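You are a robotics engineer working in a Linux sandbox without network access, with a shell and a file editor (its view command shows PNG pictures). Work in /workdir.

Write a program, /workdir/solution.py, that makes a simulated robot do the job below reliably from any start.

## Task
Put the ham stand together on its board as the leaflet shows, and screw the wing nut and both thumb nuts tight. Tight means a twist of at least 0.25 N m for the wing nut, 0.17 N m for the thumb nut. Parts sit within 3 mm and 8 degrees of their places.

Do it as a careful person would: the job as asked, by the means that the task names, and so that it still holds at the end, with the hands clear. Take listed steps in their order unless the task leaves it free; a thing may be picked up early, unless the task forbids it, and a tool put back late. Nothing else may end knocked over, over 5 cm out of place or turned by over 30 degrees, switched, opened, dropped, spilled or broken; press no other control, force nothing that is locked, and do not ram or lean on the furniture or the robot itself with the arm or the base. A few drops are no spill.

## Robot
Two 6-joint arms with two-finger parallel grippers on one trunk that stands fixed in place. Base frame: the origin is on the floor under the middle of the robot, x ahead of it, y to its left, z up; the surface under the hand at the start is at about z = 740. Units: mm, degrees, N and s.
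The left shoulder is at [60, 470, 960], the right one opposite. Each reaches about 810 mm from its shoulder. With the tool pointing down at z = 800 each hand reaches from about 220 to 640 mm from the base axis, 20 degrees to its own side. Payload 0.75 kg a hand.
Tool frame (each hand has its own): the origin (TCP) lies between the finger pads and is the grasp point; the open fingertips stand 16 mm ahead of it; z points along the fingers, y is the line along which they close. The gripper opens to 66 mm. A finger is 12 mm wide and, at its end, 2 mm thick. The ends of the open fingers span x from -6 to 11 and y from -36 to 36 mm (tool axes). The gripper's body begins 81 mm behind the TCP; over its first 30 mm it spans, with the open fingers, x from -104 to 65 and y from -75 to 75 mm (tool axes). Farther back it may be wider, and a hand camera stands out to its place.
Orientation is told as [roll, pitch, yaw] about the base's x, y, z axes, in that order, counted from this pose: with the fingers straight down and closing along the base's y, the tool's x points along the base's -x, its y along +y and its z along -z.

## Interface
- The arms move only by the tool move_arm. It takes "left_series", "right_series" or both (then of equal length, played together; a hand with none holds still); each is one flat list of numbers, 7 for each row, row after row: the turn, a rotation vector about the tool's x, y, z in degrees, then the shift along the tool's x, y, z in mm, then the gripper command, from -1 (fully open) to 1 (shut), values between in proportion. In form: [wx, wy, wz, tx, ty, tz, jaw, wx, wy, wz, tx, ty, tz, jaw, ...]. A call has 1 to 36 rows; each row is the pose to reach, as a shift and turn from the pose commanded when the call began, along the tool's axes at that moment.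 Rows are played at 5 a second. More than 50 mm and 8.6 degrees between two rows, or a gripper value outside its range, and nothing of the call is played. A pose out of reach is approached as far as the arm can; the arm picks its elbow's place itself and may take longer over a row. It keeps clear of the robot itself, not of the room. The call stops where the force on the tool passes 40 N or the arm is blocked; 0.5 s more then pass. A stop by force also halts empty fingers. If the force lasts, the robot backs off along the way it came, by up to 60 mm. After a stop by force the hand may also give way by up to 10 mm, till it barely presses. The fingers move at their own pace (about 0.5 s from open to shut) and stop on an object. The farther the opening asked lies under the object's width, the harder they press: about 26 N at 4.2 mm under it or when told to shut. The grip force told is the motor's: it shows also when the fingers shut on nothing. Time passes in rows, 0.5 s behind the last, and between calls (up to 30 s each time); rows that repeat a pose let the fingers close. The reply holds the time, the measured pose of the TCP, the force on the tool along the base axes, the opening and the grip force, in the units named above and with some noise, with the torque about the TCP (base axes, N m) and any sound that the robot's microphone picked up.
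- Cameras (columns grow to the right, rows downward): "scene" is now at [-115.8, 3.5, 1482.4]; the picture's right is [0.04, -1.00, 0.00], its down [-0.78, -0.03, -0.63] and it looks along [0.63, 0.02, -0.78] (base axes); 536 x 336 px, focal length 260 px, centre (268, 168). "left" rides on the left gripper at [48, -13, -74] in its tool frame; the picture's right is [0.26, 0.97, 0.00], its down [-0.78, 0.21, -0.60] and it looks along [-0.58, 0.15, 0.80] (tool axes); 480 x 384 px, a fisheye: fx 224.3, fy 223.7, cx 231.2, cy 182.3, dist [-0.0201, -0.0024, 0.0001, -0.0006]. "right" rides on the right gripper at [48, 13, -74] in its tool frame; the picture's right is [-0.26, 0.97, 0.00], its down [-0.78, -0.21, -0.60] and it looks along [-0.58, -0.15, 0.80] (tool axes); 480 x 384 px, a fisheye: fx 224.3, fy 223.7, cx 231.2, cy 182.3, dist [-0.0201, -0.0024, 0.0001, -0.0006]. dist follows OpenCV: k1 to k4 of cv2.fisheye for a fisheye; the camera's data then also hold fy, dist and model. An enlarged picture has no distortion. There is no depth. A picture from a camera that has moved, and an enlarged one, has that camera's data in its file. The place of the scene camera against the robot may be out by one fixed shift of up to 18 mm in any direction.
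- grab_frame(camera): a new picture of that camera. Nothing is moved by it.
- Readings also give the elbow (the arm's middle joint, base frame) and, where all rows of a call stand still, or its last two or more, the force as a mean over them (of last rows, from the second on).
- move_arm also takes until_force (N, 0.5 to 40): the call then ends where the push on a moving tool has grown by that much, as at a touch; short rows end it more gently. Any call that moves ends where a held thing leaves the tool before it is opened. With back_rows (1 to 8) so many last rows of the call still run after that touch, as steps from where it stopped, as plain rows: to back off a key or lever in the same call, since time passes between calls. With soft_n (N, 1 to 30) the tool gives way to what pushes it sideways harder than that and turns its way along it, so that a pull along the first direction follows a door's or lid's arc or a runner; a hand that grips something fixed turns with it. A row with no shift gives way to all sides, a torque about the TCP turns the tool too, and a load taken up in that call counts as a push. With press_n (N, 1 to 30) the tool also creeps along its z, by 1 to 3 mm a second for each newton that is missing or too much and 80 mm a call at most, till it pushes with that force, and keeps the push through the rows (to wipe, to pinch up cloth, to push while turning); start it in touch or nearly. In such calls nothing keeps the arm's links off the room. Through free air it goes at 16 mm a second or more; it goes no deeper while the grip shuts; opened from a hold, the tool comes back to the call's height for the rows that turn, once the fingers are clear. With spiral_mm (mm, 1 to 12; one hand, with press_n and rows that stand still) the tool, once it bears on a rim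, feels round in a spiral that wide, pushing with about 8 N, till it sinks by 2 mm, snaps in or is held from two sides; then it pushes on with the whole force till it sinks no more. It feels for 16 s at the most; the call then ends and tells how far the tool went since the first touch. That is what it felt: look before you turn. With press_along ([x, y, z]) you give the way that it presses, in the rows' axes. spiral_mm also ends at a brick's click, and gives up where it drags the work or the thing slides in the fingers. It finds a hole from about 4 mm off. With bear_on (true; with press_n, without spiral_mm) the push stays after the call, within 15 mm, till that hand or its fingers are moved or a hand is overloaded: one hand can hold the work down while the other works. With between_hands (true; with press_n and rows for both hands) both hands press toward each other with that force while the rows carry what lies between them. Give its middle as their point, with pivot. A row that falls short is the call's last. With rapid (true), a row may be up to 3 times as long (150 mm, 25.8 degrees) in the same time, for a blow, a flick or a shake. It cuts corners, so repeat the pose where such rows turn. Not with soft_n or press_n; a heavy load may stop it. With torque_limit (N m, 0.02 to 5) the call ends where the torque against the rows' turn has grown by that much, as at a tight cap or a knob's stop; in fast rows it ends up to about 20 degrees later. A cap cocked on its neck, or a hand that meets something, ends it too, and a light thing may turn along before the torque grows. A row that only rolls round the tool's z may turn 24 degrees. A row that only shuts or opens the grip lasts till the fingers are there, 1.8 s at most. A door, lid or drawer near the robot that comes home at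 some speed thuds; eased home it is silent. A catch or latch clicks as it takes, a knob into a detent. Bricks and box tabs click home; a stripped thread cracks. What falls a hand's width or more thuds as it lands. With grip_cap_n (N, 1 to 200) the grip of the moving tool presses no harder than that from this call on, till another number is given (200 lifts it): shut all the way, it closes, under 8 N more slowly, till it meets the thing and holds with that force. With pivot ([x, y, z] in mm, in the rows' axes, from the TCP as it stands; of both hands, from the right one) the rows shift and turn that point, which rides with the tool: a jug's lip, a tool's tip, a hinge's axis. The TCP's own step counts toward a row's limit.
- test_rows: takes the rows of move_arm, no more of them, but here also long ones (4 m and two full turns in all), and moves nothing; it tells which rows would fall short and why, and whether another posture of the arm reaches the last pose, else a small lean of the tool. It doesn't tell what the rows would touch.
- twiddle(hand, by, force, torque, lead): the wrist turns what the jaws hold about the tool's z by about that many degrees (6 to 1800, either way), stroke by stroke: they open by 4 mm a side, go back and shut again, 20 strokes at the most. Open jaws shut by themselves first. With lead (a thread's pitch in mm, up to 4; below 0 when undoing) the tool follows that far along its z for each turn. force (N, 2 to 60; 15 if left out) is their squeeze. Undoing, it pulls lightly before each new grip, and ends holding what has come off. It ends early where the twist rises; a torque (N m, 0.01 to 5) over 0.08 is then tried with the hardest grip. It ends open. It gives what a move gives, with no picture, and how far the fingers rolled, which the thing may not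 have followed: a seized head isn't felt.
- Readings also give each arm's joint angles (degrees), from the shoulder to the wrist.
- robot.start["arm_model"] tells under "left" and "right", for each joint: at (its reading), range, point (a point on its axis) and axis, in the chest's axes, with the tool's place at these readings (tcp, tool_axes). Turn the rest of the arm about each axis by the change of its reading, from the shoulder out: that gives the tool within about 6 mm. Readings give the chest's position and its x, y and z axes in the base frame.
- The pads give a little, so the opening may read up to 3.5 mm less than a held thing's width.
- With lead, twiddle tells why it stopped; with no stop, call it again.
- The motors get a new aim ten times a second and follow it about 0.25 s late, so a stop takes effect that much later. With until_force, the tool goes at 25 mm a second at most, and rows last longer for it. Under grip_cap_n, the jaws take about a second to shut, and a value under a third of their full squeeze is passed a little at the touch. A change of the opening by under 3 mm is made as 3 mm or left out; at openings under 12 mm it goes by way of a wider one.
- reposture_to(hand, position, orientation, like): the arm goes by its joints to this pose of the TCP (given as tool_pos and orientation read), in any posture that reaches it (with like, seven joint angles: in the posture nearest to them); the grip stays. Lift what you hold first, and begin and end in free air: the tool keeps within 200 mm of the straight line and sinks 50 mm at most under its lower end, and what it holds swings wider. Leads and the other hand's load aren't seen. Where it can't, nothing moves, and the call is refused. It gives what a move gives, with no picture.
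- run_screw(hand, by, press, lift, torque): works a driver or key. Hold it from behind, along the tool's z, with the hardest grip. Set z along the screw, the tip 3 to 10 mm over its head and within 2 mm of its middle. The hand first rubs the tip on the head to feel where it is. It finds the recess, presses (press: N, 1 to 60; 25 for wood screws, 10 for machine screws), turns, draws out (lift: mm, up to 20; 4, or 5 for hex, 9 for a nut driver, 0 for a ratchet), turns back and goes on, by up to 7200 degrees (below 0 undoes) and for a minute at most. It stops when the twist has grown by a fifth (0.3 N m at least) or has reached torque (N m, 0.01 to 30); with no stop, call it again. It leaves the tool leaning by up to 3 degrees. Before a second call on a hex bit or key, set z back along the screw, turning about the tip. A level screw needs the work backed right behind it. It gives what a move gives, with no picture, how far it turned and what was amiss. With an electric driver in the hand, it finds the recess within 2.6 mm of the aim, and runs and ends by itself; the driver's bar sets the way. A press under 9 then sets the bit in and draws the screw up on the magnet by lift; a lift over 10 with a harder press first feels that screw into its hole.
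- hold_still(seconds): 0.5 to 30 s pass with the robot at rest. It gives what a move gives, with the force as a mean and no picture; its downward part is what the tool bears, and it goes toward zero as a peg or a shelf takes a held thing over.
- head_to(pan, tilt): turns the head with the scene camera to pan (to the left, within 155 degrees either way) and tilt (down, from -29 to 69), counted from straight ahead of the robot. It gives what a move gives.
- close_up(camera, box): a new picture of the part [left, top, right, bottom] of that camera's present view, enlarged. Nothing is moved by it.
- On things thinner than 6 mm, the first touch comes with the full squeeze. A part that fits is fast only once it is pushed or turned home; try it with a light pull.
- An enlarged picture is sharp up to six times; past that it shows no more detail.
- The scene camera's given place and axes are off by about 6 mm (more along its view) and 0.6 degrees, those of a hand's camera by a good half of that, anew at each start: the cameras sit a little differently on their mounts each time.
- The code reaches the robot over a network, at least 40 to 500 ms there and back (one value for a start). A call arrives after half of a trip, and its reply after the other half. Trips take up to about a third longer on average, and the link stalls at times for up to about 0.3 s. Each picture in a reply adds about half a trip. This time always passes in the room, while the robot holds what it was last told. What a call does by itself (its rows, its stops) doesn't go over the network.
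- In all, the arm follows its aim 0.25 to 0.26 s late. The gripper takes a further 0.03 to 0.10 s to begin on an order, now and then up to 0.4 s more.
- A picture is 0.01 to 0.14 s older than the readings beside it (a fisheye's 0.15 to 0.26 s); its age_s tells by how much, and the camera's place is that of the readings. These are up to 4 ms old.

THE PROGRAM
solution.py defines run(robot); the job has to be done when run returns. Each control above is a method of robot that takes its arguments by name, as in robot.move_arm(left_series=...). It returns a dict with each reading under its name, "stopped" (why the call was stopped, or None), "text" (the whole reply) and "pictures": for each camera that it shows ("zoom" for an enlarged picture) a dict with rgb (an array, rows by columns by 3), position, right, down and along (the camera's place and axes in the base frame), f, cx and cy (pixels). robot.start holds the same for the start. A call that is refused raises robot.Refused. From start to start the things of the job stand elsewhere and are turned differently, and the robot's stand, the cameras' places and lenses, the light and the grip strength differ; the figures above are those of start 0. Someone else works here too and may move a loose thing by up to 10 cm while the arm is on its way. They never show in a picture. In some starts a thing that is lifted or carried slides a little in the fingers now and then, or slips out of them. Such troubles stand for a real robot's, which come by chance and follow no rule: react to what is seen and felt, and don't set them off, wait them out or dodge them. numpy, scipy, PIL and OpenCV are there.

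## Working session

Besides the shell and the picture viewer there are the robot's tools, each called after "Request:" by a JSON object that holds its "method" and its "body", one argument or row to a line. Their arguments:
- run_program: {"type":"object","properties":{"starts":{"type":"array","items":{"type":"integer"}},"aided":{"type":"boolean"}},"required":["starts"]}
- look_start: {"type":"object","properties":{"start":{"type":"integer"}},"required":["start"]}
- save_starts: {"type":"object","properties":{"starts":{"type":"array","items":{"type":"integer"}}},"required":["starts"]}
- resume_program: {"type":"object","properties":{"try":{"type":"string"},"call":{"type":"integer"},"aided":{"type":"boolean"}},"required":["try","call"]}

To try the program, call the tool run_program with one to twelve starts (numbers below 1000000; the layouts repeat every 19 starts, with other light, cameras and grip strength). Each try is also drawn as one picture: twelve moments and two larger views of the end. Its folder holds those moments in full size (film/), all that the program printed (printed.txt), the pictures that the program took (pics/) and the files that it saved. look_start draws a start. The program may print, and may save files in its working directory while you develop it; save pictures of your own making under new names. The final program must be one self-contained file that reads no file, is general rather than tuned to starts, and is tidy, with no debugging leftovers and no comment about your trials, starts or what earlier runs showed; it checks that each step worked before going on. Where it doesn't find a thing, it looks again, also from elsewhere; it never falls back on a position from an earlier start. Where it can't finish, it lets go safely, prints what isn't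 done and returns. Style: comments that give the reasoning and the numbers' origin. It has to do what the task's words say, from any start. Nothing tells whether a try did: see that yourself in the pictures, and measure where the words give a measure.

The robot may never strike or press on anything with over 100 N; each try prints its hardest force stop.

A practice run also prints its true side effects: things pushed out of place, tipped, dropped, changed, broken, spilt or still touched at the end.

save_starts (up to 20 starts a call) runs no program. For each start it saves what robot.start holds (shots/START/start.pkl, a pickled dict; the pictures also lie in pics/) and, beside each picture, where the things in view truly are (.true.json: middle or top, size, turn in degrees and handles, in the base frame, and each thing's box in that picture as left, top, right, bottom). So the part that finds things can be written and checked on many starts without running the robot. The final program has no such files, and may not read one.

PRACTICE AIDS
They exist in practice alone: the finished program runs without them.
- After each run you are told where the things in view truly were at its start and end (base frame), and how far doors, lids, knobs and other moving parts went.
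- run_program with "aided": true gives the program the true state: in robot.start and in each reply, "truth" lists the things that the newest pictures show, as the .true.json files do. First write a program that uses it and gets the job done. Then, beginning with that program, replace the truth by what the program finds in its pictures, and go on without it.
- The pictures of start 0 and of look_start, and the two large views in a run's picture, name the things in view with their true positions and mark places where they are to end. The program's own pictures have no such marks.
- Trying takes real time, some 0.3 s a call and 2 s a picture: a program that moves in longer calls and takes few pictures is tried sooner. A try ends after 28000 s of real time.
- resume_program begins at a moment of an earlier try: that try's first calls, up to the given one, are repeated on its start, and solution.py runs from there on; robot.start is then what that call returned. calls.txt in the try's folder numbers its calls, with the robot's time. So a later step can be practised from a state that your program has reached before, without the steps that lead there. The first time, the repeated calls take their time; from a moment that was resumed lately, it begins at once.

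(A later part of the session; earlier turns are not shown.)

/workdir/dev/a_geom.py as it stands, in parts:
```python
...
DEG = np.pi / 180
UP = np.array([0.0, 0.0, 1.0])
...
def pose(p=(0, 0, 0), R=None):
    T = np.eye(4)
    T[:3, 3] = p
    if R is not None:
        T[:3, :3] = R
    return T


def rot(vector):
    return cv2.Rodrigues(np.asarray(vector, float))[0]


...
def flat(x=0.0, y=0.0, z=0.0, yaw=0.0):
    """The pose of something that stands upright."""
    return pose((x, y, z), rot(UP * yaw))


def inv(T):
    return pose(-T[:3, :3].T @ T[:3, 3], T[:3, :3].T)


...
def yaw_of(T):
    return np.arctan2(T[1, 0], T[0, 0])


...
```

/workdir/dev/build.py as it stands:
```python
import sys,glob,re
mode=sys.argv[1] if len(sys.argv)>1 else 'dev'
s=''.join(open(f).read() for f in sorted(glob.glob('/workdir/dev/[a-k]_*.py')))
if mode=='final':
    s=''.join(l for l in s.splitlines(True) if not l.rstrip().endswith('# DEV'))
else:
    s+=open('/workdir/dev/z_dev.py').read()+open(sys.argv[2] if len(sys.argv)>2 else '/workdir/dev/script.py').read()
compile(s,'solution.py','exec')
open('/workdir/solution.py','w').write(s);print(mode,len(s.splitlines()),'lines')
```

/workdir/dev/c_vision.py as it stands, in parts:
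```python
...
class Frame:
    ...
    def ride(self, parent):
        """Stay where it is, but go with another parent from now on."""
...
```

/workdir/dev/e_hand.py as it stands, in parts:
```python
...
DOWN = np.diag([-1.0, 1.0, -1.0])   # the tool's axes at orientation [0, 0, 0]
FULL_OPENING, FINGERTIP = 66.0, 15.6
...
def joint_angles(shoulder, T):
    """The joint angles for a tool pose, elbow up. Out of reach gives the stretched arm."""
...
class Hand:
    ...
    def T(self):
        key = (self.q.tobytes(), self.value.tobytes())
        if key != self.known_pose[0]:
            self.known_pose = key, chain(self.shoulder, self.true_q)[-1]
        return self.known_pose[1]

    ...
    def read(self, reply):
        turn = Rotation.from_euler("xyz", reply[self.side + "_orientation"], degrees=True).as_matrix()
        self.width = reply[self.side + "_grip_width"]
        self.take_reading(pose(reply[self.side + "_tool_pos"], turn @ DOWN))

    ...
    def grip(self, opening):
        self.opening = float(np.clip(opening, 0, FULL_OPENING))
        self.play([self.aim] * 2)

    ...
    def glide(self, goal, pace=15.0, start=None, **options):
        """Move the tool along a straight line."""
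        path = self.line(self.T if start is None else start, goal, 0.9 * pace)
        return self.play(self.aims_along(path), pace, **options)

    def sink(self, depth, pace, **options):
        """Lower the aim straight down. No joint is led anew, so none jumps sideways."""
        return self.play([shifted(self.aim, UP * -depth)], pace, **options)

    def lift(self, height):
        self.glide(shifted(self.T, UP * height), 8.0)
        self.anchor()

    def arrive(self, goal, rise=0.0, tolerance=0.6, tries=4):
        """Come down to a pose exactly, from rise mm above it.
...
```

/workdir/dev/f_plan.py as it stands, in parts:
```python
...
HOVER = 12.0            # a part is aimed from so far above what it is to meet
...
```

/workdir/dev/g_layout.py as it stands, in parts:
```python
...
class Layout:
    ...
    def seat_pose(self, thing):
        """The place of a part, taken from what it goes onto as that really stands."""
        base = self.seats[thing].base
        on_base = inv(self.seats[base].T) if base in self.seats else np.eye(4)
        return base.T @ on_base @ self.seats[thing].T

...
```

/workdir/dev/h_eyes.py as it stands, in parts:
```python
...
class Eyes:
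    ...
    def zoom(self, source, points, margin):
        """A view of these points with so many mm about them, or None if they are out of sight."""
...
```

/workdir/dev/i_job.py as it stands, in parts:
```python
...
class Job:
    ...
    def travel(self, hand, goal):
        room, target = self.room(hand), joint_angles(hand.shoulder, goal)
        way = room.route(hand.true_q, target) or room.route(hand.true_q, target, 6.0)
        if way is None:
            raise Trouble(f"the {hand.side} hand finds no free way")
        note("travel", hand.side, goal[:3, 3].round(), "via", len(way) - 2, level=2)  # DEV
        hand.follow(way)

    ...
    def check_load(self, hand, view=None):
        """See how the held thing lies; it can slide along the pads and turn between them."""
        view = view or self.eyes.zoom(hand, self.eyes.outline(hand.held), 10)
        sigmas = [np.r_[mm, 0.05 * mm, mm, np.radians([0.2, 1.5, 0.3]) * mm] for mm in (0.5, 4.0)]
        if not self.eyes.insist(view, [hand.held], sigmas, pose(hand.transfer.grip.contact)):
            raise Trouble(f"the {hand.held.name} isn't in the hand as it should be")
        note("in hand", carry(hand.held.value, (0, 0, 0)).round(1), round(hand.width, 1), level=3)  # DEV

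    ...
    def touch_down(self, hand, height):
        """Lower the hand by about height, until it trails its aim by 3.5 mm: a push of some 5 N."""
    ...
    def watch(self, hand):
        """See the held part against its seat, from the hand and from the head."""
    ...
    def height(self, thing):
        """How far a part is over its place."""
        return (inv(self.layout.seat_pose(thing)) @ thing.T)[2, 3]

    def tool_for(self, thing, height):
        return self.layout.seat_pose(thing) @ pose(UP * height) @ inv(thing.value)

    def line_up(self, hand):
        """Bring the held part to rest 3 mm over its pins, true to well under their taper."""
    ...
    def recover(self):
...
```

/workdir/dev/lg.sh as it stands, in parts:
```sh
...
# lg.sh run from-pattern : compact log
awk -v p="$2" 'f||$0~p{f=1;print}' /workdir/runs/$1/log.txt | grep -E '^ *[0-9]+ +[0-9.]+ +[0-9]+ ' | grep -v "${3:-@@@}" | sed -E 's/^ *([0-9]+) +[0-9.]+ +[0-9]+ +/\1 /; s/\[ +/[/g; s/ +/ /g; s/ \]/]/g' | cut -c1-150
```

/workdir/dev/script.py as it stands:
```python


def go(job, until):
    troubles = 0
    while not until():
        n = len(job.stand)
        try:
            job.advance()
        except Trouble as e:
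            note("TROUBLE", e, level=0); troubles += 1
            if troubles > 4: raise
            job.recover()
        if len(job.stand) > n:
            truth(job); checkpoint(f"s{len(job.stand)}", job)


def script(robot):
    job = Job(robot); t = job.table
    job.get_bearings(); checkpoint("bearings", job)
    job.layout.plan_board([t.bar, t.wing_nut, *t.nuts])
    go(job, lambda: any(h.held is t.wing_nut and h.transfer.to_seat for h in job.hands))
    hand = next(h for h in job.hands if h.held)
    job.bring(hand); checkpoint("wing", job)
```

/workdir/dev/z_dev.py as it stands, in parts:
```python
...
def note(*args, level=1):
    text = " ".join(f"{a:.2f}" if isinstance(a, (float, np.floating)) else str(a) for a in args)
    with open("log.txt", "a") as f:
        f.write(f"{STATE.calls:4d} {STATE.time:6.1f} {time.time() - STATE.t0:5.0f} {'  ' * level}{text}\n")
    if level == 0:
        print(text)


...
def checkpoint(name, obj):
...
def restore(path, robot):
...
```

Request:
{"method": "run_program", "body": {
  "starts": [0,3,5,8],
  "aided": true
}}

```text
start 0: the program ran to its end; ended at 621 s after 347 calls; force stops 1, the hardest at 40 N; side effects: ham wing is still touched; picture: runs/018_start0/film.png
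truly, at the start (base frame, mm): ham stand board middle [524.0, -22.0, 844.0], turned -89.0 degrees; hip cradle middle [501.0, -389.0, 765.0], turned -91.0 degrees; drip dish middle [522.0, 312.0, 756.0], turned 92.0 degrees; dark upright middle [480.0, 446.0, 822.0], turned 76.0 degrees; stand arm middle [414.0, 368.0, 756.0], turned -86.0 degrees; hoof yoke middle [493.0, -315.0, 800.0], turned -90.0 degrees; clamp bar middle [318.0, -270.0, 746.0], turned -117.0 degrees; wing nut middle [489.0, 383.0, 756.0], turned 114.0 degrees; thumb nut middle [338.0, -369.0, 746.0], turned 136.0 degrees; thumb nut middle [486.0, -464.0, 752.0], turned -86.0 degrees; yoke tray middle [468.0, -390.0, 753.0], turned -90.0 degrees; upright tray middle [465.0, 362.0, 746.0], turned -86.0 degrees
truly, at the end (base frame, mm): ham stand board middle [345.0, 6.0, 844.0], turned -89.0 degrees; hip cradle middle [348.0, -143.0, 789.0], turned -88.0 degrees; drip dish middle [345.0, 17.0, 780.0], turned 62.0 degrees; dark upright middle [341.0, 172.0, 846.0], turned -89.0 degrees; stand arm middle [340.0, 157.0, 920.0], turned -88.0 degrees; hoof yoke middle [493.0, -315.0, 800.0], turned -90.0 degrees; clamp bar middle [394.0, 539.0, 746.0], turned 0.0 degrees; wing nut middle [338.0, 171.0, 969.0], turned 91.0 degrees; thumb nut middle [334.0, 466.0, 746.0], turned 9.0 degrees; thumb nut middle [335.0, 346.0, 746.0], turned -60.0 degrees; upright tray middle [465.0, 362.0, 746.0], turned -86.0 degrees
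truly, parts that move: right hall console drawer slides from 0 (shut) to 125 (open) mm: 0 at the start, 0 to 0 on the way, 0 at the end
TROUBLE stopped in row 1 (left hand): the force on the tool passed its limit at 40 N (the readings are from after the stop); the commanded pose is now the measured one
end 347 calls 621.00 s 824 real

start 3: the program ran to its end; ended at 689 s after 371 calls; force stops 0; side effects: ham wing is still touched; picture: runs/018_start3/film.png
truly, at the start (base frame, mm): ham stand board middle [512.0, -5.0, 844.0], turned -92.0 degrees; hip cradle middle [522.0, -425.0, 765.0], turned -77.0 degrees; drip dish middle [478.0, 288.0, 756.0], turned -89.0 degrees; dark upright middle [488.0, 391.0, 822.0], turned -80.0 degrees; stand arm middle [382.0, 372.0, 756.0], turned -89.0 degrees; hoof yoke middle [485.0, -306.0, 800.0], turned -77.0 degrees; clamp bar middle [317.0, -282.0, 746.0], turned -98.0 degrees; wing nut middle [433.0, 358.0, 756.0], turned 116.0 degrees; thumb nut middle [313.0, -427.0, 746.0], turned -16.0 degrees; thumb nut middle [445.0, -452.0, 752.0], turned 87.0 degrees; upright tray middle [432.0, 362.0, 746.0], turned -89.0 degrees
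truly, at the end (base frame, mm): ham stand board middle [346.0, 3.0, 844.0], turned -88.0 degrees; hip cradle middle [350.0, -147.0, 789.0], turned 92.0 degrees; drip dish middle [347.0, 12.0, 780.0], turned -178.0 degrees; dark upright middle [340.0, 168.0, 846.0], turned 92.0 degrees; stand arm middle [341.0, 153.0, 920.0], turned -88.0 degrees; hoof yoke middle [485.0, -306.0, 800.0], turned -77.0 degrees; clamp bar middle [598.0, 284.0, 746.0], turned -180.0 degrees; wing nut middle [338.0, 168.0, 966.0], turned -88.0 degrees; thumb nut middle [374.0, 555.0, 746.0], turned 170.0 degrees; thumb nut middle [401.0, 508.0, 746.0], turned -177.0 degrees; upright tray middle [432.0, 362.0, 746.0], turned -89.0 degrees
truly, parts that move: right hall console drawer slides from 0 (shut) to 125 (open) mm: 0 at the start, 0 to 0 on the way, 0 at the end
TROUBLE the left hand finds no free way
end 371 calls 689.00 s 901 real

start 5: the program ran to its end; ended at 853 s after 381 calls; force stops 0; side effects: ham wing is still touched; picture: runs/018_start5/film.png
truly, at the start (base frame, mm): ham stand board middle [508.0, 93.0, 844.0], turned -83.0 degrees; hip cradle middle [597.0, -285.0, 759.0], turned -73.0 degrees; drip dish middle [495.0, 385.0, 756.0], turned -90.0 degrees; dark upright middle [472.0, 543.0, 822.0], turned -58.0 degrees; stand arm middle [401.0, 471.0, 756.0], turned -90.0 degrees; hoof yoke middle [493.0, -205.0, 800.0], turned -90.0 degrees; clamp bar middle [325.0, -156.0, 746.0], turned 24.0 degrees; wing nut middle [382.0, 366.0, 756.0], turned -10.0 degrees; thumb nut middle [341.0, -286.0, 746.0], turned 72.0 degrees; thumb nut middle [512.0, -380.0, 752.0], turned -103.0 degrees; upright tray middle [451.0, 461.0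, 746.0], turned -90.0 degrees; yoke tray middle [468.0, -280.0, 753.0], turned -90.0 degrees
truly, at the end (base frame, mm): ham stand board middle [359.0, 77.0, 844.0], turned -92.0 degrees; hip cradle middle [355.0, -72.0, 789.0], turned -91.0 degrees; drip dish middle [361.0, 88.0, 780.0], turned 28.0 degrees; dark upright middle [364.0, 241.0, 846.0], turned 88.0 degrees; stand arm middle [364.0, 227.0, 920.0], turned -92.0 degrees; hoof yoke middle [490.0, -205.0, 800.0], turned -90.0 degrees; clamp bar middle [328.0, 626.0, 746.0], turned -90.0 degrees; wing nut middle [363.0, 241.0, 967.0], turned 88.0 degrees; thumb nut middle [463.0, 457.0, 752.0], turned -111.0 degrees; thumb nut middle [385.0, 612.0, 746.0], turned 162.0 degrees; upright tray middle [451.0, 460.0, 746.0], turned -90.0 degrees
truly, parts that move: right hall console drawer slides from 0 (shut) to 125 (open) mm: 0 at the start, 0 to 0 on the way, 0 at the end
TROUBLE the clamp bar is out of sight
TROUBLE the left hand finds no free way
end 381 calls 852.50 s 1077 real

start 8: the program ran to its end; ended at 573 s after 317 calls; force stops 0; side effects: ham wing is still touched; picture: runs/018_start8/film.png
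truly, at the start (base frame, mm): ham stand board middle [458.0, 40.0, 844.0], turned -90.0 degrees; hip cradle middle [453.0, -380.0, 765.0], turned -90.0 degrees; drip dish middle [446.0, 327.0, 756.0], turned -102.0 degrees; dark upright middle [493.0, 419.0, 822.0], turned 85.0 degrees; stand arm middle [381.0, 440.0, 756.0], turned 71.0 degrees; hoof yoke middle [443.0, -255.0, 800.0], turned -90.0 degrees; clamp bar middle [309.0, -192.0, 746.0], turned -128.0 degrees; wing nut middle [524.0, 307.0, 750.0], turned 169.0 degrees; thumb nut middle [302.0, -338.0, 746.0], turned 19.0 degrees; thumb nut middle [325.0, -463.0, 746.0], turned 171.0 degrees; upright tray middle [418.0, 410.0, 746.0], turned -102.0 degrees; yoke tray middle [418.0, -330.0, 753.0], turned -90.0 degrees
truly, at the end (base frame, mm): ham stand board middle [356.0, 33.0, 844.0], turned -82.0 degrees; hip cradle middle [377.0, -115.0, 789.0], turned 98.0 degrees; drip dish middle [356.0, 42.0, 780.0], turned 86.0 degrees; dark upright middle [333.0, 196.0, 846.0], turned -82.0 degrees; stand arm middle [336.0, 182.0, 920.0], turned -82.0 degrees; hoof yoke middle [443.0, -255.0, 800.0], turned -90.0 degrees; clamp bar middle [287.0, -198.0, 746.0], turned -102.0 degrees; wing nut middle [331.0, 196.0, 974.0], turned 98.0 degrees; thumb nut middle [383.0, 586.0, 746.0], turned -38.0 degrees; thumb nut middle [335.0, 620.0, 746.0], turned 61.0 degrees; upright tray middle [418.0, 410.0, 746.0], turned -102.0 degrees
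truly, parts that move: right hall console drawer slides from 0 (shut) to 125 (open) mm: 0 at the start, 0 to 0 on the way, 0 at the end
TROUBLE stopped in row 6 (right hand): the held thing left the tool; the commanded pose is now the measured one
end 317 calls 572.90 s 781 real
```

```bash
cd /workdir && for r in 0 3 5 8; do echo == $r; grep -E 'TRUTH (dark|stand)|fitted|TROUBLE|STOPPED|entered|down |lowered|fetch|drag' runs/018_start$r/log.txt | sed -E 's/^ *([0-9]+) +[0-9.]+ +[0-9]+ +/\1 /; s/\[ +/[/g; s/ +/ /g; s/ \]/]/g; s/\{.*//' | cut -c1-110 | grep -v '^.* entered \(cradle\|dish\)'; done | head -150
```

```text
== 0
33 fetch clamp bar right lean 24 w 20 cost 8.60 [320. -266. 740.] to [325. 105. 740.]
51 fetch clamp bar left lean 0 w 20 cost 5.20 [327. 107. 740.] to [400. 540. 740.]
69 STOPPED move_arm stopped in row 1 (left hand): the force on the tool passed its limit at 40 N (the readings
69 TROUBLE stopped in row 1 (left hand): the force on the tool passed its limit at 40 N (the readings are from
93 fetch thumb nut right lean 0 w 24 cost 4.20 [484. -465. 746.] to [310. 0. 740.]
110 fetch thumb nut left lean 12 w 24 cost 3.90 [310. -1. 740.] to [340. 345. 740.]
130 fetch thumb nut right lean 12 w 24 cost 4.20 [334. -371. 740.] to [310. 0. 740.]
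149 fetch thumb nut left lean 0 w 24 cost 4.40 [310. -2. 740.] to [340. 465. 740.]
169 drag [(55, 8.6), (0, 2.3)] [346. 5. 740.] -89.57
198 dragged [345.06 5.63 739.76] -89.66
198 fetch cradle right lean 12 w 24 cost 10.20 [495. -392. 746.] to [346. -144. 770.]
235 down cradle [-0.79 0.17 -0.38] [0.33 -0.26 0.03]
239 fitted cradle [-0.7 0.06 -0.42] [0.23 -0.12 0.12]
240 fetch dish left lean 0 w 58 cost 1.90 [528. 308. 746.] to [345. 15. 770.]
264 down dish [-0.17 0.59 1.44] [0.13 -0.33 -0.02]
268 fitted dish [0.02 0.65 1.48] [-0.14 -0.64 -0.03]
269 fetch upright left lean 0 w 40 cost 0.90 [491. 444. 744.] to [343. 170. 769.]
289 entered upright [-0.2 0.38 169.76] of 178
290 lowered upright [1.39 0.16 16.77]
296 down upright [-0.25 -0.17 3.85] [0.05 0.53 -0.32]
300 fitted upright [-0.18 -0.23 1.12] [0.02 -0.07 -0.59]
301 TRUTH dark upright [-166.1 -2.1 106.] 0.00 
301 fetch arm left lean 0 w 40 cost 2.50 [420. 365. 746.] to [344. 155. 909.]
323 entered arm [-0.47 -0.14 29.71] of 38
324 lowered arm [-0.1 0.52 15.54]
330 down arm [-0.53 -0.24 0.98] [-0.01 0.18 0.14]
334 fitted arm [-1.02 -0.56 1.34] [0.22 0.02 0.21]
335 TRUTH dark upright [-166. -1.1 106.] 0.00 
335 TRUTH stand arm [-151.1 -2.4 180.] 1.00 
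335 fetch wing nut left lean 0 w 41 cost 3.60 [496. 380. 746.] to [343. 170. 929.]
== 3
33 fetch clamp bar right lean 0 w 20 cost 5.00 [316. -284. 740.] to [325. 0. 740.]
53 fetch clamp bar left lean 24 w 20 cost 9.40 [328. 2. 740.] to [595. 285. 740.]
73 fetch thumb nut right lean 0 w 24 cost 4.00 [443. -455. 746.] to [295. 0. 740.]
73 TROUBLE the left hand finds no free way
97 fetch thumb nut right lean 0 w 24 cost 3.90 [443. -454. 746.] to [295. 0. 740.]
116 fetch thumb nut left lean 0 w 24 cost 3.80 [294. -0. 740.] to [400. 510. 740.]
148 fetch thumb nut right lean 12 w 24 cost 3.60 [309. -427. 740.] to [295. 0. 740.]
167 fetch thumb nut left lean 0 w 24 cost 3.90 [295. -0. 740.] to [370. 555. 740.]
187 drag [(55, 10.2), (0, 2.1)] [347. 1. 740.] -88.15
214 dragged [344.18 3.33 739.45] -88.33
214 fetch cradle right lean 12 w 44 cost 3.70 [517. -426. 746.] to [349. -147. 769.]
246 down cradle [-0.29 0.5 -0.85] [0.05 0.34 0.09]
250 fitted cradle [-0.14 -0.85 0.03] [-0.3 0.21 -0.08]
251 fetch dish left lean 12 w 58 cost 2.10 [479. 287. 746.] to [344. 13. 769.]
279 down dish [0.54 0.87 1.16] [-0.05 -0.23 -0.05]
283 fitted dish [0.81 1.07 1.28] [-0.46 -0.53 -0.05]
284 fetch upright left lean 0 w 40 cost 0.80 [489. 390. 746.] to [339. 168. 769.]
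307 entered upright [0. 0.95 169.55] of 178
308 lowered upright [0.53 2.61 17.65]
314 down upright [-0.06 -0.14 -0.1] [-0.09 0.01 0.32]
318 fitted upright [0.32 -1. 0.55] [-0.37 -0.07 0.44]
319 TRUTH dark upright [-165.1 -0.2 106.] 0.00 
319 fetch arm left lean 0 w 40 cost 3.20 [382. 371. 746.] to [340. 151. 909.]
346 entered arm [-0.24 0.57 29.46] of 38
347 lowered arm [-1.16 0.14 15.99]
353 down arm [0.44 1.03 0.58] [-0.07 0.25 0.25]
357 fitted arm [0.75 -0.37 1.45] [0.3 -0.07 -0.07]
358 TRUTH dark upright [-165.1 -0.2 106.] 0.00 
358 TRUTH stand arm [-150.1 0.2 180.] 0.00 
358 fetch wing nut left lean 0 w 41 cost 3.60 [433. 357. 746.] to [340. 166. 929.]
== 5
33 fetch clamp bar right lean 0 w 20 cost 4.40 [328. -154. 740.] to [325. 0. 740.]
50 fetch clamp bar left lean 0 w 20 cost 4.40 [325. 2. 740.] to [325. 630. 740.]
53 TROUBLE the clamp bar is out of sight
76 fetch clamp bar left lean 0 w 20 cost 3.70 [368. 65. 740.] to [325. 630. 740.]
95 fetch thumb nut right lean 0 w 24 cost 4.60 [517. -376. 746.] to [310. 0. 740.]
113 fetch thumb nut left lean 12 w 24 cost 3.90 [309. -1. 740.] to [385. 615. 740.]
133 fetch thumb nut right lean 0 w 24 cost 4.00 [347. -281. 740.] to [310. 0. 740.]
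151 fetch thumb nut left lean 24 w 24 cost 4.90 [311. -2. 740.] to [460. 465. 746.]
169 drag [(55, 9.0), (30, 7.7)] [362. 80. 740.] -90.46
199 dragged [362.48 82.05 739.64] -90.86
199 fetch cradle right lean -12 w 44 cost 5.70 [602. -277. 740.] to [360. -68. 770.]
223 down cradle [-1.03 0.35 -0.58] [-0.11 0.01 0.16]
227 fitted cradle [-0.8 0.49 -0.07] [0.06 0.16 0.3]
228 fetch dish left lean 0 w 58 cost 1.40 [496. 392. 746.] to [362. 92. 769.]
250 down dish [-0.63 0.44 1.14] [0.28 0.3 -0.04]
254 fitted dish [-0.61 0.8 1.05] [-0.09 0.29 -0.06]
255 fetch upright left lean 0 w 40 cost 0.80 [472. 549. 746.] to [366. 246. 769.]
288 entered upright [-0.36 0.29 171.01] of 178
289 lowered upright [0.11 1.17 17.03]
295 down upright [0.82 -0.48 0.3] [-0.27 -0.16 0.25]
299 fitted upright [0.98 -0.77 0.29] [-0.21 -0.22 0.05]
300 TRUTH dark upright [-164.1 -0.7 106.] 0.00 
300 fetch arm left lean 0 w 40 cost 2.60 [401. 476. 746.] to [366. 231. 909.]
321 entered arm [-0.39 -0.08 30.75] of 38
322 lowered arm [-0.22 0.03 16.34]
328 down arm [-0.14 1.4 0.35] [0.28 0.22 0.29]
332 fitted arm [0.11 0.37 0.82] [0.47 0.03 0.1]
333 TRUTH dark upright [-164.1 -0.7 106.] 0.00 
333 TRUTH stand arm [-150.1 -0.2 180.] 0.00 
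333 fetch wing nut left lean 36 w 17 cost 7.00 [383. 371. 746.] to [400. 465. 746.]
333 TROUBLE the left hand finds no free way
352 fetch wing nut left lean 36 w 17 cost 7.10 [383. 371. 746.] to [400. 465. 746.]
370 fetch wing nut left lean 0 w 41 cost 3.60 [401. 463. 746.] to [366. 246. 929.]
== 8
33 fetch thumb nut right lean 12 w 24 cost 4.70 [301. -342. 740.] to [295. 0. 740.]
41 STOPPED move_arm stopped in row 6 (right hand): the held thing left the tool; the commanded pose is now the
41 TROUBLE stopped in row 6 (right hand): the held thing left the tool; the commanded pose is now the measured
64 fetch thumb nut right lean 12 w 24 cost 4.40 [296. -336. 740.] to [295. 0. 740.]
81 fetch thumb nut left lean 0 w 24 cost 3.80 [296. -3. 740.] to [385. 585. 740.]
100 fetch thumb nut right lean 12 w 24 cost 4.60 [323. -465. 740.] to [295. 0. 740.]
120 fetch thumb nut left lean 12 w 24 cost 3.90 [295. 2. 740.] to [340. 615. 740.]
139 drag [(55, 10.5), (0, 2.0)] [357. 29. 740.] -82.13
166 dragged [356.92 30.69 739.66] -82.57
166 fetch cradle right lean 12 w 44 cost 3.90 [449. -383. 746.] to [376. -118. 770.]
193 down cradle [-0.6 0.82 -1.05] [0.24 0.04 0.12]
197 fitted cradle [-0.61 0.11 -0.29] [0.23 0.08 -0.18]
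198 fetch dish left lean 0 w 58 cost 1.40 [451. 325. 746.] to [355. 40. 770.]
225 down dish [0.81 0.55 1.79] [-0.15 -0.48 0.16]
229 fitted dish [0.6 0.62 1.61] [-0.23 0.14 0.15]
230 fetch upright left lean 0 w 40 cost 1.00 [500. 417. 745.] to [335. 194. 769.]
252 entered upright [0.15 1.41 170.7] of 178
253 lowered upright [0.29 0.09 16.07]
259 down upright [-0.41 0.11 -0.] [-0.12 0.01 0.28]
263 fitted upright [-0.5 -0.7 0.4] [-0.14 0.07 0.12]
264 TRUTH dark upright [-165.6 0. 106.] 0.00 
264 fetch arm left lean 0 w 40 cost 2.40 [386. 437. 746.] to [338. 179. 909.]
291 entered arm [0.28 -0.21 29.64] of 38
292 lowered arm [0.28 -0.41 15.75]
299 down arm [0.52 0.05 0.64] [0.14 0.54 0.48]
303 fitted arm [-0.25 0.17 0.8] [0.34 -0.09 0.13]
304 TRUTH dark upright [-164.6 -0.1 106.] 0.00 
304 TRUTH stand arm [-150.3 0.9 180.] 0.00 
304 fetch wing nut left lean 0 w 17 cost 3.70 [528. 302. 740.] to [336. 193. 929.]
```

```bash
cd /workdir
grep -h 'checkpoint wing' runs/018_start*/log.txt; cat > dev/x1.py <<'EOF'


def roll(hand, degrees, step=23.0, **options):
    n = int(abs(degrees) / step) + 1
    jaw = 1 - 2 * hand.opening / FULL_OPENING
    series = [float(x) for k in list(range(n)) + [n - 1] for x in (0, 0, degrees * (k + 1) / n, 0, 0, 0, jaw)]
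    r = hand.robot.move_arm(**{hand.side + "_series": series}, **options)
    hand.read(r)
    hand.aim = hand.reading if r["stopped"] else hand.aim @ pose(R=rot(UP * degrees * DEG))
    note("roll", degrees, "q5", hand.q[5] / DEG, "z", hand.T[2, 3], "F", r[hand.side + "_ft_force"], "M", r[hand.side + "_wrist_torque"], "w", hand.width, r.get("sound"))
    return r


def tr(job, name):
    ts = job.robot.grab_frame(camera="scene").get("truth") or []
    for t in ts:
        if name in t["name"]:
            note("TRUTH", {k: v for k, v in t.items() if k not in ("box", "size")})


def script(robot):
    job = restore("/workdir/runs/018_start8/ck_wing.pkl", robot); t = job.table
    hand = next(h for h in job.hands if h.held); nut = hand.held; seat = job.layout.seats[nut]
    q = joint_angles(hand.shoulder, job.tool_for(nut, seat.entry)); note("q", q / DEG)
    seat.T = seat.T @ flat(yaw=q[5] + 100 * DEG)
    note("q", joint_angles(hand.shoulder, job.tool_for(nut, seat.entry)) / DEG)
    job.travel(hand, job.tool_for(nut, seat.entry + HOVER))
    job.line_up(hand)
    job.touch_down(hand, job.height(nut) - seat.entry)
    job.watch(hand); note("rest", (inv(job.layout.seat_pose(nut)) @ nut.T)[:3, 3]); tr(job, "wing")
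    checkpoint("touched", job)
    for k in range(4):
        r = roll(hand, 90); tr(job, "wing")
        r = roll(hand, 90); tr(job, "wing")
        if k == 0: note(r["text"])
        job.check_load(hand); note("h", job.height(nut))
        hand.grip(48); tr(job, "wing")
        roll(hand, -180); hand.sink(0.6, 4); hand.grip(0)
        nut.value = nut.value
    job.eyes.zoom(job.eyes, nut.T[:3, 3], 40)
EOF
python3 dev/build.py dev dev/x1.py
```

```text
 347  621.0   824   checkpoint wing 347
 371  689.0   901   checkpoint wing 371
 381  852.5  1077   checkpoint wing 381
 317  572.9   781   checkpoint wing 317
dev 2062 lines
```

Request:
{"method": "resume_program", "body": {
  "try": "runs/018_start8",
  "call": 317,
  "aided": true
}}

```text
start 8: the program ran to its end; ended at 638 s after 62 calls; force stops 0; side effects: ham arm is still touched; picture: runs/019_start8/film.png
truly, at the start (base frame, mm): ham stand board middle [458.0, 40.0, 844.0], turned -90.0 degrees; hip cradle middle [453.0, -380.0, 765.0], turned -90.0 degrees; drip dish middle [446.0, 327.0, 756.0], turned -102.0 degrees; dark upright middle [493.0, 419.0, 822.0], turned 85.0 degrees; stand arm middle [381.0, 440.0, 756.0], turned 71.0 degrees; hoof yoke middle [443.0, -255.0, 800.0], turned -90.0 degrees; clamp bar middle [309.0, -192.0, 746.0], turned -128.0 degrees; wing nut middle [524.0, 307.0, 750.0], turned 169.0 degrees; thumb nut middle [302.0, -338.0, 746.0], turned 19.0 degrees; thumb nut middle [325.0, -463.0, 746.0], turned 171.0 degrees; upright tray middle [418.0, 410.0, 746.0], turned -102.0 degrees; yoke tray middle [418.0, -330.0, 753.0], turned -90.0 degrees
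truly, at the end (base frame, mm): ham stand board middle [359.0, 34.0, 845.0], turned -82.0 degrees; hip cradle middle [378.0, -114.0, 791.0], turned 98.0 degrees; drip dish middle [357.0, 43.0, 781.0], turned 86.0 degrees; dark upright middle [336.0, 197.0, 848.0], turned -81.0 degrees; stand arm middle [341.0, 184.0, 922.0], turned -78.0 degrees; hoof yoke middle [443.0, -255.0, 800.0], turned -90.0 degrees; clamp bar middle [287.0, -198.0, 746.0], turned -102.0 degrees; wing nut middle [338.0, 197.0, 947.0], turned -61.0 degrees; thumb nut middle [383.0, 586.0, 746.0], turned -38.0 degrees; thumb nut middle [335.0, 620.0, 746.0], turned 61.0 degrees; upright tray middle [418.0, 410.0, 746.0], turned -102.0 degrees
truly, parts that move: right hall console drawer slides from 0 (shut) to 125 (open) mm: 0 at the start, 0 to 0 on the way, 0 at the end
end 379 calls 637.50 s 630 real
```

```bash
cd /workdir && cut -c1-210 runs/019_start8/log.txt | sed -E 's/^ *([0-9]+) +[0-9.]+ +[0-9]+ +/\1 /; s/\[ +/[/g; s/ +/ /g; s/ \]/]/g' | grep -v arrive | head -100
```

```text
317 q [-44.83 8.31 8.05 -0.16 73.6 37.69]
317 q [-45.19 8.89 7.27 -0.04 74.31 -100.39]
317 travel left [336. 192. 976.] via 1
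319 v1 left 0.89 wing nut:98:0.89 moved [0.09 0.3]
319 in hand [-1.2 0. 16.8] 15.70
319 v2 left 0.82 board:41:1.00 upright:129:0.68 arm:138:0.90 moved [1.42 0.19]
320 v3 scene 0.95 board:46:0.93 upright:93:1.00 arm:278:0.95 wing nut:37:0.82 moved [0.05 0.05]
320 line up wing nut [0.74 0.77 11.7] miss 5.44 doubt 0.40
325 v4 left 0.87 wing nut:98:0.87 moved [0.14 0.2]
325 in hand [-1.3 0.1 17.] 15.70
325 v5 left 0.82 board:41:0.99 upright:137:0.73 arm:139:0.87 moved [0.58 0.16]
326 v6 scene 0.94 board:41:0.98 upright:98:0.99 arm:275:0.94 wing nut:34:0.79 moved [0.14 0.01]
326 line up wing nut [1.5 0.29 3.12] miss 1.65 doubt 0.38
329 v7 left 0.89 wing nut:98:0.89 moved [0.05 0.19]
329 in hand [-1.3 0.2 17.] 15.70
329 v8 left 0.81 board:41:0.95 upright:137:0.70 arm:136:0.87 moved [0.57 0.09]
330 v9 scene 0.95 board:41:0.99 upright:98:1.00 arm:274:0.95 wing nut:32:0.80 moved [0.03 0.01]
330 line up wing nut [-0.13 0.11 2.81] miss 0.27 doubt 0.36
331 touch 5.81 4.96
332 touch 8.81 7.49
333 touch 11.81 10.93
334 touch 14.81 12.85
335 touch 17.81 12.94
336 v10 left 0.89 wing nut:99:0.89 moved [0.19 0.25]
336 in hand [-1.3 0.2 17.1] 15.70
336 v11 left 0.83 board:41:0.98 upright:152:0.74 arm:130:0.88 moved [0.29 0.08]
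337 v12 scene 0.95 board:39:0.99 upright:104:0.99 arm:249:0.93 wing nut:33:0.89 moved [0.14 0.02]
337 rest [-0.24 0.31 8.23]
338 TRUTH {'name': 'wing nut', 'centre': [333.0, 196.0, 948.0], 'yaw': -124.0, 'tilt': 0, 'foot_top_z': [937.0, 958.0]}
338 checkpoint touched 338
339 roll 90 q5 -14.78 z 953.17 F [-3.4, 3.1, 13.4] M [-0.09, 0.17, 0.13] w 15.70 None
340 TRUTH {'name': 'wing nut', 'centre': [333.0, 196.0, 947.0], 'yaw': 147.0, 'tilt': 0, 'foot_top_z': [937.0, 957.0]}
341 roll 90 q5 75.58 z 952.52 F [-4.3, 4.5, 7.5] M [-0.01, 0.14, 0.13] w 15.70 None
342 TRUTH {'name': 'wing nut', 'centre': [333.0, 196.0, 947.0], 'yaw': 58.0, 'tilt': 0, 'foot_top_z': [937.0, 957.0]}
342 time: 602.6
left_tool_pos: [336.6, 200.9, 953.1]
left_orientation: [-0.6, 2.5, -121.7]
left_ft_force: [-4.3, 4.5, 7.5]
left_wrist_torque: [-0.01, 0.14, 0.13]
left_grip_width: 15.7
left_finger_force: 32.6
left_joint angles: [45.4, 8.9, 0.0, 99.5, -2.5, 72.8, -75.5]
left_elbow: [134.0, 395.0, 1247.2]
right_tool_pos: [249.9, -555.9, 1103.5]
right_orientation: [2.0, -2.8, 3.2]
right_ft_force: [0.7, 0.4, -0.2]
right_wrist_torque: [0.01, -0.01, 0.03]
right_grip_width: 58.5
right_finger_force: 0.0
right_joint angles: [-27.3, -28.7, 0.0, 108.9, 3.1, 98.5, -30.1]
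right_elbow: [-22.2, -428.1, 1252.0]
left joints allow a turn about the tool's z of: [100.0, -250.0]
chest position: [-0.3, -0.0, 960.2]
chest axes: [[1.0, 0.0, 0.0001], [0.0, 1.0, 0.0], [-0.0001, 0.0, 1.0]]
head pan, tilt: [0.0, 52.1]
343 v13 left 0.90 wing nut:243:0.90 moved [0.13 1.45]
343 in hand [-1.2 0.2 16.9] 15.70
343 h 6.78
345 TRUTH {'name': 'wing nut', 'centre': [333.0, 196.0, 947.0], 'yaw': 58.0, 'tilt': 0, 'foot_top_z': [937.0, 957.0]}
346 roll -180 q5 -103.61 z 947.64 F [1.8, -1.1, 2.8] M [0.16, 0.03, -0.1] w 47.90 None
349 roll 90 q5 -14.51 z 946.85 F [1.8, -2.3, 4.0] M [-0.02, 0.08, 0.18] w 15.70 None
350 TRUTH {'name': 'wing nut', 'centre': [333.0, 196.0, 947.0], 'yaw': -31.0, 'tilt': 0, 'foot_top_z': [937.0, 957.0]}
351 roll 90 q5 75.08 z 946.72 F [-1.4, 0.5, 1.1] M [-0.24, -0.18, 0.12] w 15.70 None
352 TRUTH {'name': 'wing nut', 'centre': [333.0, 196.0, 946.0], 'yaw': -120.0, 'tilt': 0, 'foot_top_z': [936.0, 957.0]}
353 v14 left 0.62 wing nut:221:0.62 moved [1.03 0.59]
353 in hand [-1.4 0.1 15.9] 15.70
353 h 1.77
355 TRUTH {'name': 'wing nut', 'centre': [333.0, 196.0, 946.0], 'yaw': -120.0, 'tilt': 0, 'foot_top_z': [936.0, 957.0]}
356 roll -180 q5 -103.56 z 946.19 F [1.0, -0.2, 1.6] M [0.11, 0.03, -0.16] w 47.90 None
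359 roll 90 q5 -14.58 z 945.60 F [0.1, -1.6, 4.9] M [-0.03, 0.09, 0.12] w 15.70 None
360 TRUTH {'name': 'wing nut', 'centre': [333.0, 196.0, 946.0], 'yaw': 151.0, 'tilt': 0, 'foot_top_z': [936.0, 956.0]}
361 roll 90 q5 75.38 z 945.40 F [-1.6, 0.7, 0.6] M [-0.2, -0.14, 0.17] w 15.70 None
362 TRUTH {'name': 'wing nut', 'centre': [333.0, 196.0, 946.0], 'yaw': 63.0, 'tilt': 0, 'foot_top_z': [936.0, 956.0]}
363 v15 left 0.56 wing nut:217:0.56 moved [1.1 0.23]
363 in hand [-2.5 0.1 16.] 15.70
363 h 0.59
365 TRUTH {'name': 'wing nut', 'centre': [333.0, 196.0, 946.0], 'yaw': 63.0, 'tilt': 0, 'foot_top_z': [936.0, 956.0]}
366 roll -180 q5 -103.74 z 945.31 F [-0.3, -0.5, 1.1] M [-0.1, -0.02, -0.1] w 47.60 None
369 roll 90 q5 -14.67 z 945.31 F [1.7, -2.1, 4.5] M [0.0, 0.12, 0.19] w 15.70 None
370 TRUTH {'name': 'wing nut', 'centre': [333.0, 196.0, 945.0], 'yaw': -25.0, 'tilt': 0, 'foot_top_z': [935.0, 956.0]}
371 roll 90 q5 75.54 z 944.99 F [-0.9, 0.6, 3.0] M [-0.1, 0.02, 0.1] w 15.10 None
372 TRUTH {'name': 'wing nut', 'centre': [333.0, 196.0, 945.0], 'yaw': -107.0, 'tilt': 0, 'foot_top_z': [935.0, 955.0]}
373 v16 left 0.40 wing nut:211:0.40 moved [0.91 0.8]
373 v17 left 0.67 wing nut:244:0.67 moved [4.73 1.96]
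373 in hand [-1.4 0.1 11.4] 15.10
373 h 4.61
375 TRUTH {'name': 'wing nut', 'centre': [333.0, 196.0, 945.0], 'yaw': -107.0, 'tilt': 0, 'foot_top_z': [935.0, 955.0]}
376 roll -180 q5 -103.43 z 948.38 F [-6.5, -6.6, 7.8] M [-0.11, -0.05, -0.39] w 47.60 None
379 end 379 calls 637.50 s 630 real
```

```bash
cd /workdir
python3 - <<'EOF'
s=open('/workdir/dev/x1.py').read()
s=s[:s.index('    for k in range(4):')]+'''    roll(hand, 180)
    hand.way = np.zeros(6); hand.glide(hand.T)
    hand.grip(50); tr(job, "wing")
    nut.ride(t.board); hand.held = None
    roll(hand, -180)
    note("tool", (inv(job.layout.seat_pose(nut)) @ hand.T)[:3, 3])
    goal = job.layout.seat_pose(nut) @ hand.transfer.grip.pose @ pose((0, 0, -2))
    hand.arrive(goal, 6, tolerance=0.7)
    note("tool", (inv(job.layout.seat_pose(nut)) @ hand.T)[:3, 3])
    for k in range(16):
        hand.grip(0)
        r = roll(hand, 181, torque_limit=0.12)
        if k % 3 == 0: tr(job, "wing")
        if r["stopped"]: break
        hand.grip(50)
        roll(hand, -181)
    note(r["text"][:200]); tr(job, "wing"); tr(job, "arm")
    hand.grip(50); r = roll(hand, -3); hand.grip(0)
    for k in range(14):
        r = roll(hand, 4)
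        if k % 2: tr(job, "wing"); tr(job, "stand arm")
        if r[hand.side + "_wrist_torque"][2] > 0.6: break
    hand.grip(50); hand.lift(40); tr(job, ""); 
'''
open('/workdir/dev/x1.py','w').write(s)
EOF
python3 dev/build.py dev dev/x1.py
```

```text
dev 2076 lines
```

Request:
{"method": "resume_program", "body": {
  "try": "runs/018_start8",
  "call": 317,
  "aided": true
}}

```text
start 8: the program ran to its end; ended at 643 s after 72 calls; force stops 0; side effects: none; picture: runs/020_start8/film.png
truly, at the start (base frame, mm): ham stand board middle [458.0, 40.0, 844.0], turned -90.0 degrees; hip cradle middle [453.0, -380.0, 765.0], turned -90.0 degrees; drip dish middle [446.0, 327.0, 756.0], turned -102.0 degrees; dark upright middle [493.0, 419.0, 822.0], turned 85.0 degrees; stand arm middle [381.0, 440.0, 756.0], turned 71.0 degrees; hoof yoke middle [443.0, -255.0, 800.0], turned -90.0 degrees; clamp bar middle [309.0, -192.0, 746.0], turned -128.0 degrees; wing nut middle [524.0, 307.0, 750.0], turned 169.0 degrees; thumb nut middle [302.0, -338.0, 746.0], turned 19.0 degrees; thumb nut middle [325.0, -463.0, 746.0], turned 171.0 degrees; upright tray middle [418.0, 410.0, 746.0], turned -102.0 degrees; yoke tray middle [418.0, -330.0, 753.0], turned -90.0 degrees
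truly, at the end (base frame, mm): ham stand board middle [357.0, 33.0, 844.0], turned -82.0 degrees; hip cradle middle [377.0, -115.0, 789.0], turned 97.0 degrees; drip dish middle [357.0, 42.0, 780.0], turned 85.0 degrees; dark upright middle [335.0, 197.0, 846.0], turned -82.0 degrees; stand arm middle [338.0, 182.0, 920.0], turned -82.0 degrees; hoof yoke middle [443.0, -255.0, 800.0], turned -90.0 degrees; clamp bar middle [287.0, -198.0, 746.0], turned -102.0 degrees; wing nut middle [336.0, 197.0, 947.0], turned 14.0 degrees; thumb nut middle [383.0, 586.0, 746.0], turned -38.0 degrees; thumb nut middle [335.0, 620.0, 746.0], turned 61.0 degrees; upright tray middle [418.0, 410.0, 746.0], turned -102.0 degrees
end 389 calls 643.10 s 116 real
```

```bash
cd /workdir && cat > dev/lg.sh <<'EOF'
#!/bin/bash
# lg.sh run from-pattern [exclude] : compact log
awk -v p="$2" 'f||$0~p{f=1;print}' /workdir/runs/$1/log.txt | grep -E '^ *[0-9]+ +[0-9.]+ +[0-9]+ ' | grep -Ev "${3:-@@@}" | sed -E "s/^ *([0-9]+) +[0-9.]+ +[0-9]+ +/\1 /; s/\[ +/[/g; s/ +/ /g; s/ \]/]/g; s/'(name|centre|yaw|tilt|foot_top_z)': //g; s/\.0([],])/\1/g; s/ None$//" | cut -c1-${W:-150}
EOF
W=220 dev/lg.sh 020_start8 'checkpoint touched' | head -70
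```

```text
340 checkpoint touched 340
341 roll 180 q5 75.65 z 952.47 F [-5, 3.8, 9.6] M [0.05, 0.08, 0.14] w 15.70
344 TRUTH {'wing nut', [333, 196, 947], 57, 0, [937, 957]}
345 roll -180 q5 -104.16 z 952.49 F [2.7, -2.5, 0.5] M [0.1, 0.08, -0.06] w 49.80
345 tool [1.83 0.12 23.18]
347 arrive left [-0. 1.5 6.] 107.19
348 arrive left [0.5 1.9 6.5] 106.79
349 arrive left [1.5 2.9 6.5] 106.59
350 arrive left [2.5 3.6 6.9] 105.89
350 tool [4.38 0.04 27.]
352 STOPPED move_arm stopped in row 3 (left hand): the held thing left the tool; the commanded pose is now the measured one
352 roll 181 q5 -135.18 z 956.67 F [0.2, -0.1, 2] M [-0.04, -0.24, -0.22] w 14.80
353 TRUTH {'wing nut', [336, 196, 947], 65, 0, [937, 957]}
353 time: 620.8
354 TRUTH {'wing nut', [336, 196, 947], 65, 0, [937, 957]}
355 TRUTH {'stand arm', [338, 182, 920], -82, 0, [910, 930]}
357 roll -3 q5 -138.25 z 956.58 F [0.7, -0.5, -0.8] M [-0.13, -0.04, -0.06] w 49.80
359 roll 4 q5 -134.90 z 956.79 F [0.6, -0.9, -0.1] M [-0.03, 0.01, 0.09] w 14.80
360 roll 4 q5 -130.96 z 956.78 F [1.1, -1.3, 0.1] M [0.16, -0.05, 0.14] w 14.80
361 TRUTH {'wing nut', [336, 196, 947], 61, 0, [937, 957]}
362 TRUTH {'stand arm', [338, 182, 920], -82, 0, [910, 930]}
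363 roll 4 q5 -127.02 z 956.79 F [2, -0.8, -0.6] M [0.11, -0.01, 0.13] w 14.80
364 roll 4 q5 -123.28 z 956.89 F [-0.1, 1.8, 1.5] M [0.03, 0.04, 0.17] w 14.80
365 TRUTH {'wing nut', [336, 196, 947], 54, 0, [937, 957]}
366 TRUTH {'stand arm', [338, 182, 920], -82, 0, [910, 930]}
367 roll 4 q5 -119.29 z 956.88 F [1.1, 0.1, 0.3] M [0.04, 0.07, 0.19] w 14.80
368 roll 4 q5 -115.07 z 956.79 F [0.8, -1.2, -0.2] M [0.05, 0.09, 0.2] w 14.80
369 TRUTH {'wing nut', [336, 196, 947], 46, 0, [937, 957]}
370 TRUTH {'stand arm', [338, 182, 920], -82, 0, [910, 930]}
371 roll 4 q5 -111.09 z 956.78 F [1.7, -0.5, 0.1] M [0.06, 0.14, 0.21] w 14.80
372 roll 4 q5 -107.28 z 956.79 F [1.9, -1.1, -0.9] M [0.03, 0.12, 0.23] w 14.80
373 TRUTH {'wing nut', [336, 196, 947], 39, 0, [937, 957]}
374 TRUTH {'stand arm', [338, 182, 920], -82, 0, [910, 930]}
375 roll 4 q5 -102.82 z 956.78 F [-1.5, 1.7, 0.5] M [-0.12, -0.3, 0.16] w 14.80
376 roll 4 q5 -99.40 z 956.68 F [2.3, -1.9, -0.6] M [0.09, 0.05, 0.2] w 14.80
377 TRUTH {'wing nut', [336, 196, 947], 31, 0, [937, 957]}
378 TRUTH {'stand arm', [338, 182, 920], -82, 0, [910, 930]}
379 roll 4 q5 -95.07 z 956.68 F [4.3, -3.2, 0.1] M [0.04, 0.14, 0.19] w 14.80
380 roll 4 q5 -91.09 z 956.79 F [1.2, -1.1, -0.2] M [-0.04, -0.24, 0.15] w 14.80
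381 TRUTH {'wing nut', [335, 196, 947], 23, 0, [937, 957]}
382 TRUTH {'stand arm', [338, 182, 920], -82, 0, [910, 930]}
383 roll 4 q5 -86.87 z 956.70 F [1.9, -1.1, -0.1] M [0.03, -0.13, 0.17] w 14.80
384 roll 4 q5 -82.86 z 956.70 F [4.4, -4.6, -0.6] M [0.14, -0.03, 0.17] w 14.80
385 TRUTH {'wing nut', [335, 196, 947], 14, 0, [937, 957]}
386 TRUTH {'stand arm', [337, 182, 920], -82, 0, [910, 930]}
389 TRUTH {'ham stand board', [357, 33, 844], -82, 0, [740, 948]}
389 TRUTH {'hip cradle', [377, -115, 789], 97, 0, [770, 808]}
389 TRUTH {'drip dish', [357, 42, 780], 85, 0, [770, 790]}
389 TRUTH {'dark upright', [335, 197, 846], -82, 0, [770, 922]}
389 TRUTH {'stand arm', [338, 182, 920], -82, 0, [910, 930]}
389 TRUTH {'hoof yoke', [443, -255, 800], -90, 0, [748, 852]}
389 TRUTH {'clamp bar', [287, -198, 746], -102, 0, [740, 752]}
389 TRUTH {'wing nut', [336, 197, 947], 14, 0, [937, 957]}
389 TRUTH {'thumb nut', [383, 586, 746], -38, 0, [740, 752]}
389 TRUTH {'thumb nut', [335, 620, 746], 61, 0, [740, 752]}
389 TRUTH {'upright tray', [418, 410, 746], -102, 0, [740, 752]}
389 end 389 calls 643.10 s 116 real
```

```bash
cd /workdir && python3 - <<'EOF'
s=open('/workdir/dev/x1.py').read()
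s=s.replace("goal = job.layout.seat_pose(nut) @ hand.transfer.grip.pose @ pose((0, 0, -2))","S = job.layout.seat_pose(nut); goal = S @ flat(z=4.5 + FINGERTIP, yaw=yaw_of(inv(S) @ hand.T) + np.pi) @ pose(R=DOWN)")
open('/workdir/dev/x1.py','w').write(s)
EOF
python3 dev/build.py dev dev/x1.py
```

```text
dev 2076 lines
```

Request:
{"method": "resume_program", "body": {
  "try": "runs/018_start8",
  "call": 317,
  "aided": true
}}

```text
start 8: the program ran to its end; ended at 727 s after 100 calls; force stops 0; side effects: none; picture: runs/021_start8/film.png
truly, at the start (base frame, mm): ham stand board middle [458.0, 40.0, 844.0], turned -90.0 degrees; hip cradle middle [453.0, -380.0, 765.0], turned -90.0 degrees; drip dish middle [446.0, 327.0, 756.0], turned -102.0 degrees; dark upright middle [493.0, 419.0, 822.0], turned 85.0 degrees; stand arm middle [381.0, 440.0, 756.0], turned 71.0 degrees; hoof yoke middle [443.0, -255.0, 800.0], turned -90.0 degrees; clamp bar middle [309.0, -192.0, 746.0], turned -128.0 degrees; wing nut middle [524.0, 307.0, 750.0], turned 169.0 degrees; thumb nut middle [302.0, -338.0, 746.0], turned 19.0 degrees; thumb nut middle [325.0, -463.0, 746.0], turned 171.0 degrees; upright tray middle [418.0, 410.0, 746.0], turned -102.0 degrees; yoke tray middle [418.0, -330.0, 753.0], turned -90.0 degrees
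truly, at the end (base frame, mm): ham stand board middle [355.0, 34.0, 844.0], turned -82.0 degrees; hip cradle middle [377.0, -114.0, 789.0], turned 98.0 degrees; drip dish middle [355.0, 43.0, 780.0], turned 86.0 degrees; dark upright middle [332.0, 197.0, 846.0], turned -82.0 degrees; stand arm middle [335.0, 182.0, 920.0], turned -81.0 degrees; hoof yoke middle [443.0, -255.0, 800.0], turned -90.0 degrees; clamp bar middle [287.0, -198.0, 746.0], turned -102.0 degrees; wing nut middle [331.0, 197.0, 940.0], turned -153.0 degrees; thumb nut middle [383.0, 586.0, 746.0], turned -38.0 degrees; thumb nut middle [335.0, 620.0, 746.0], turned 61.0 degrees; upright tray middle [418.0, 410.0, 746.0], turned -102.0 degrees
end 417 calls 727.20 s 262 real
```

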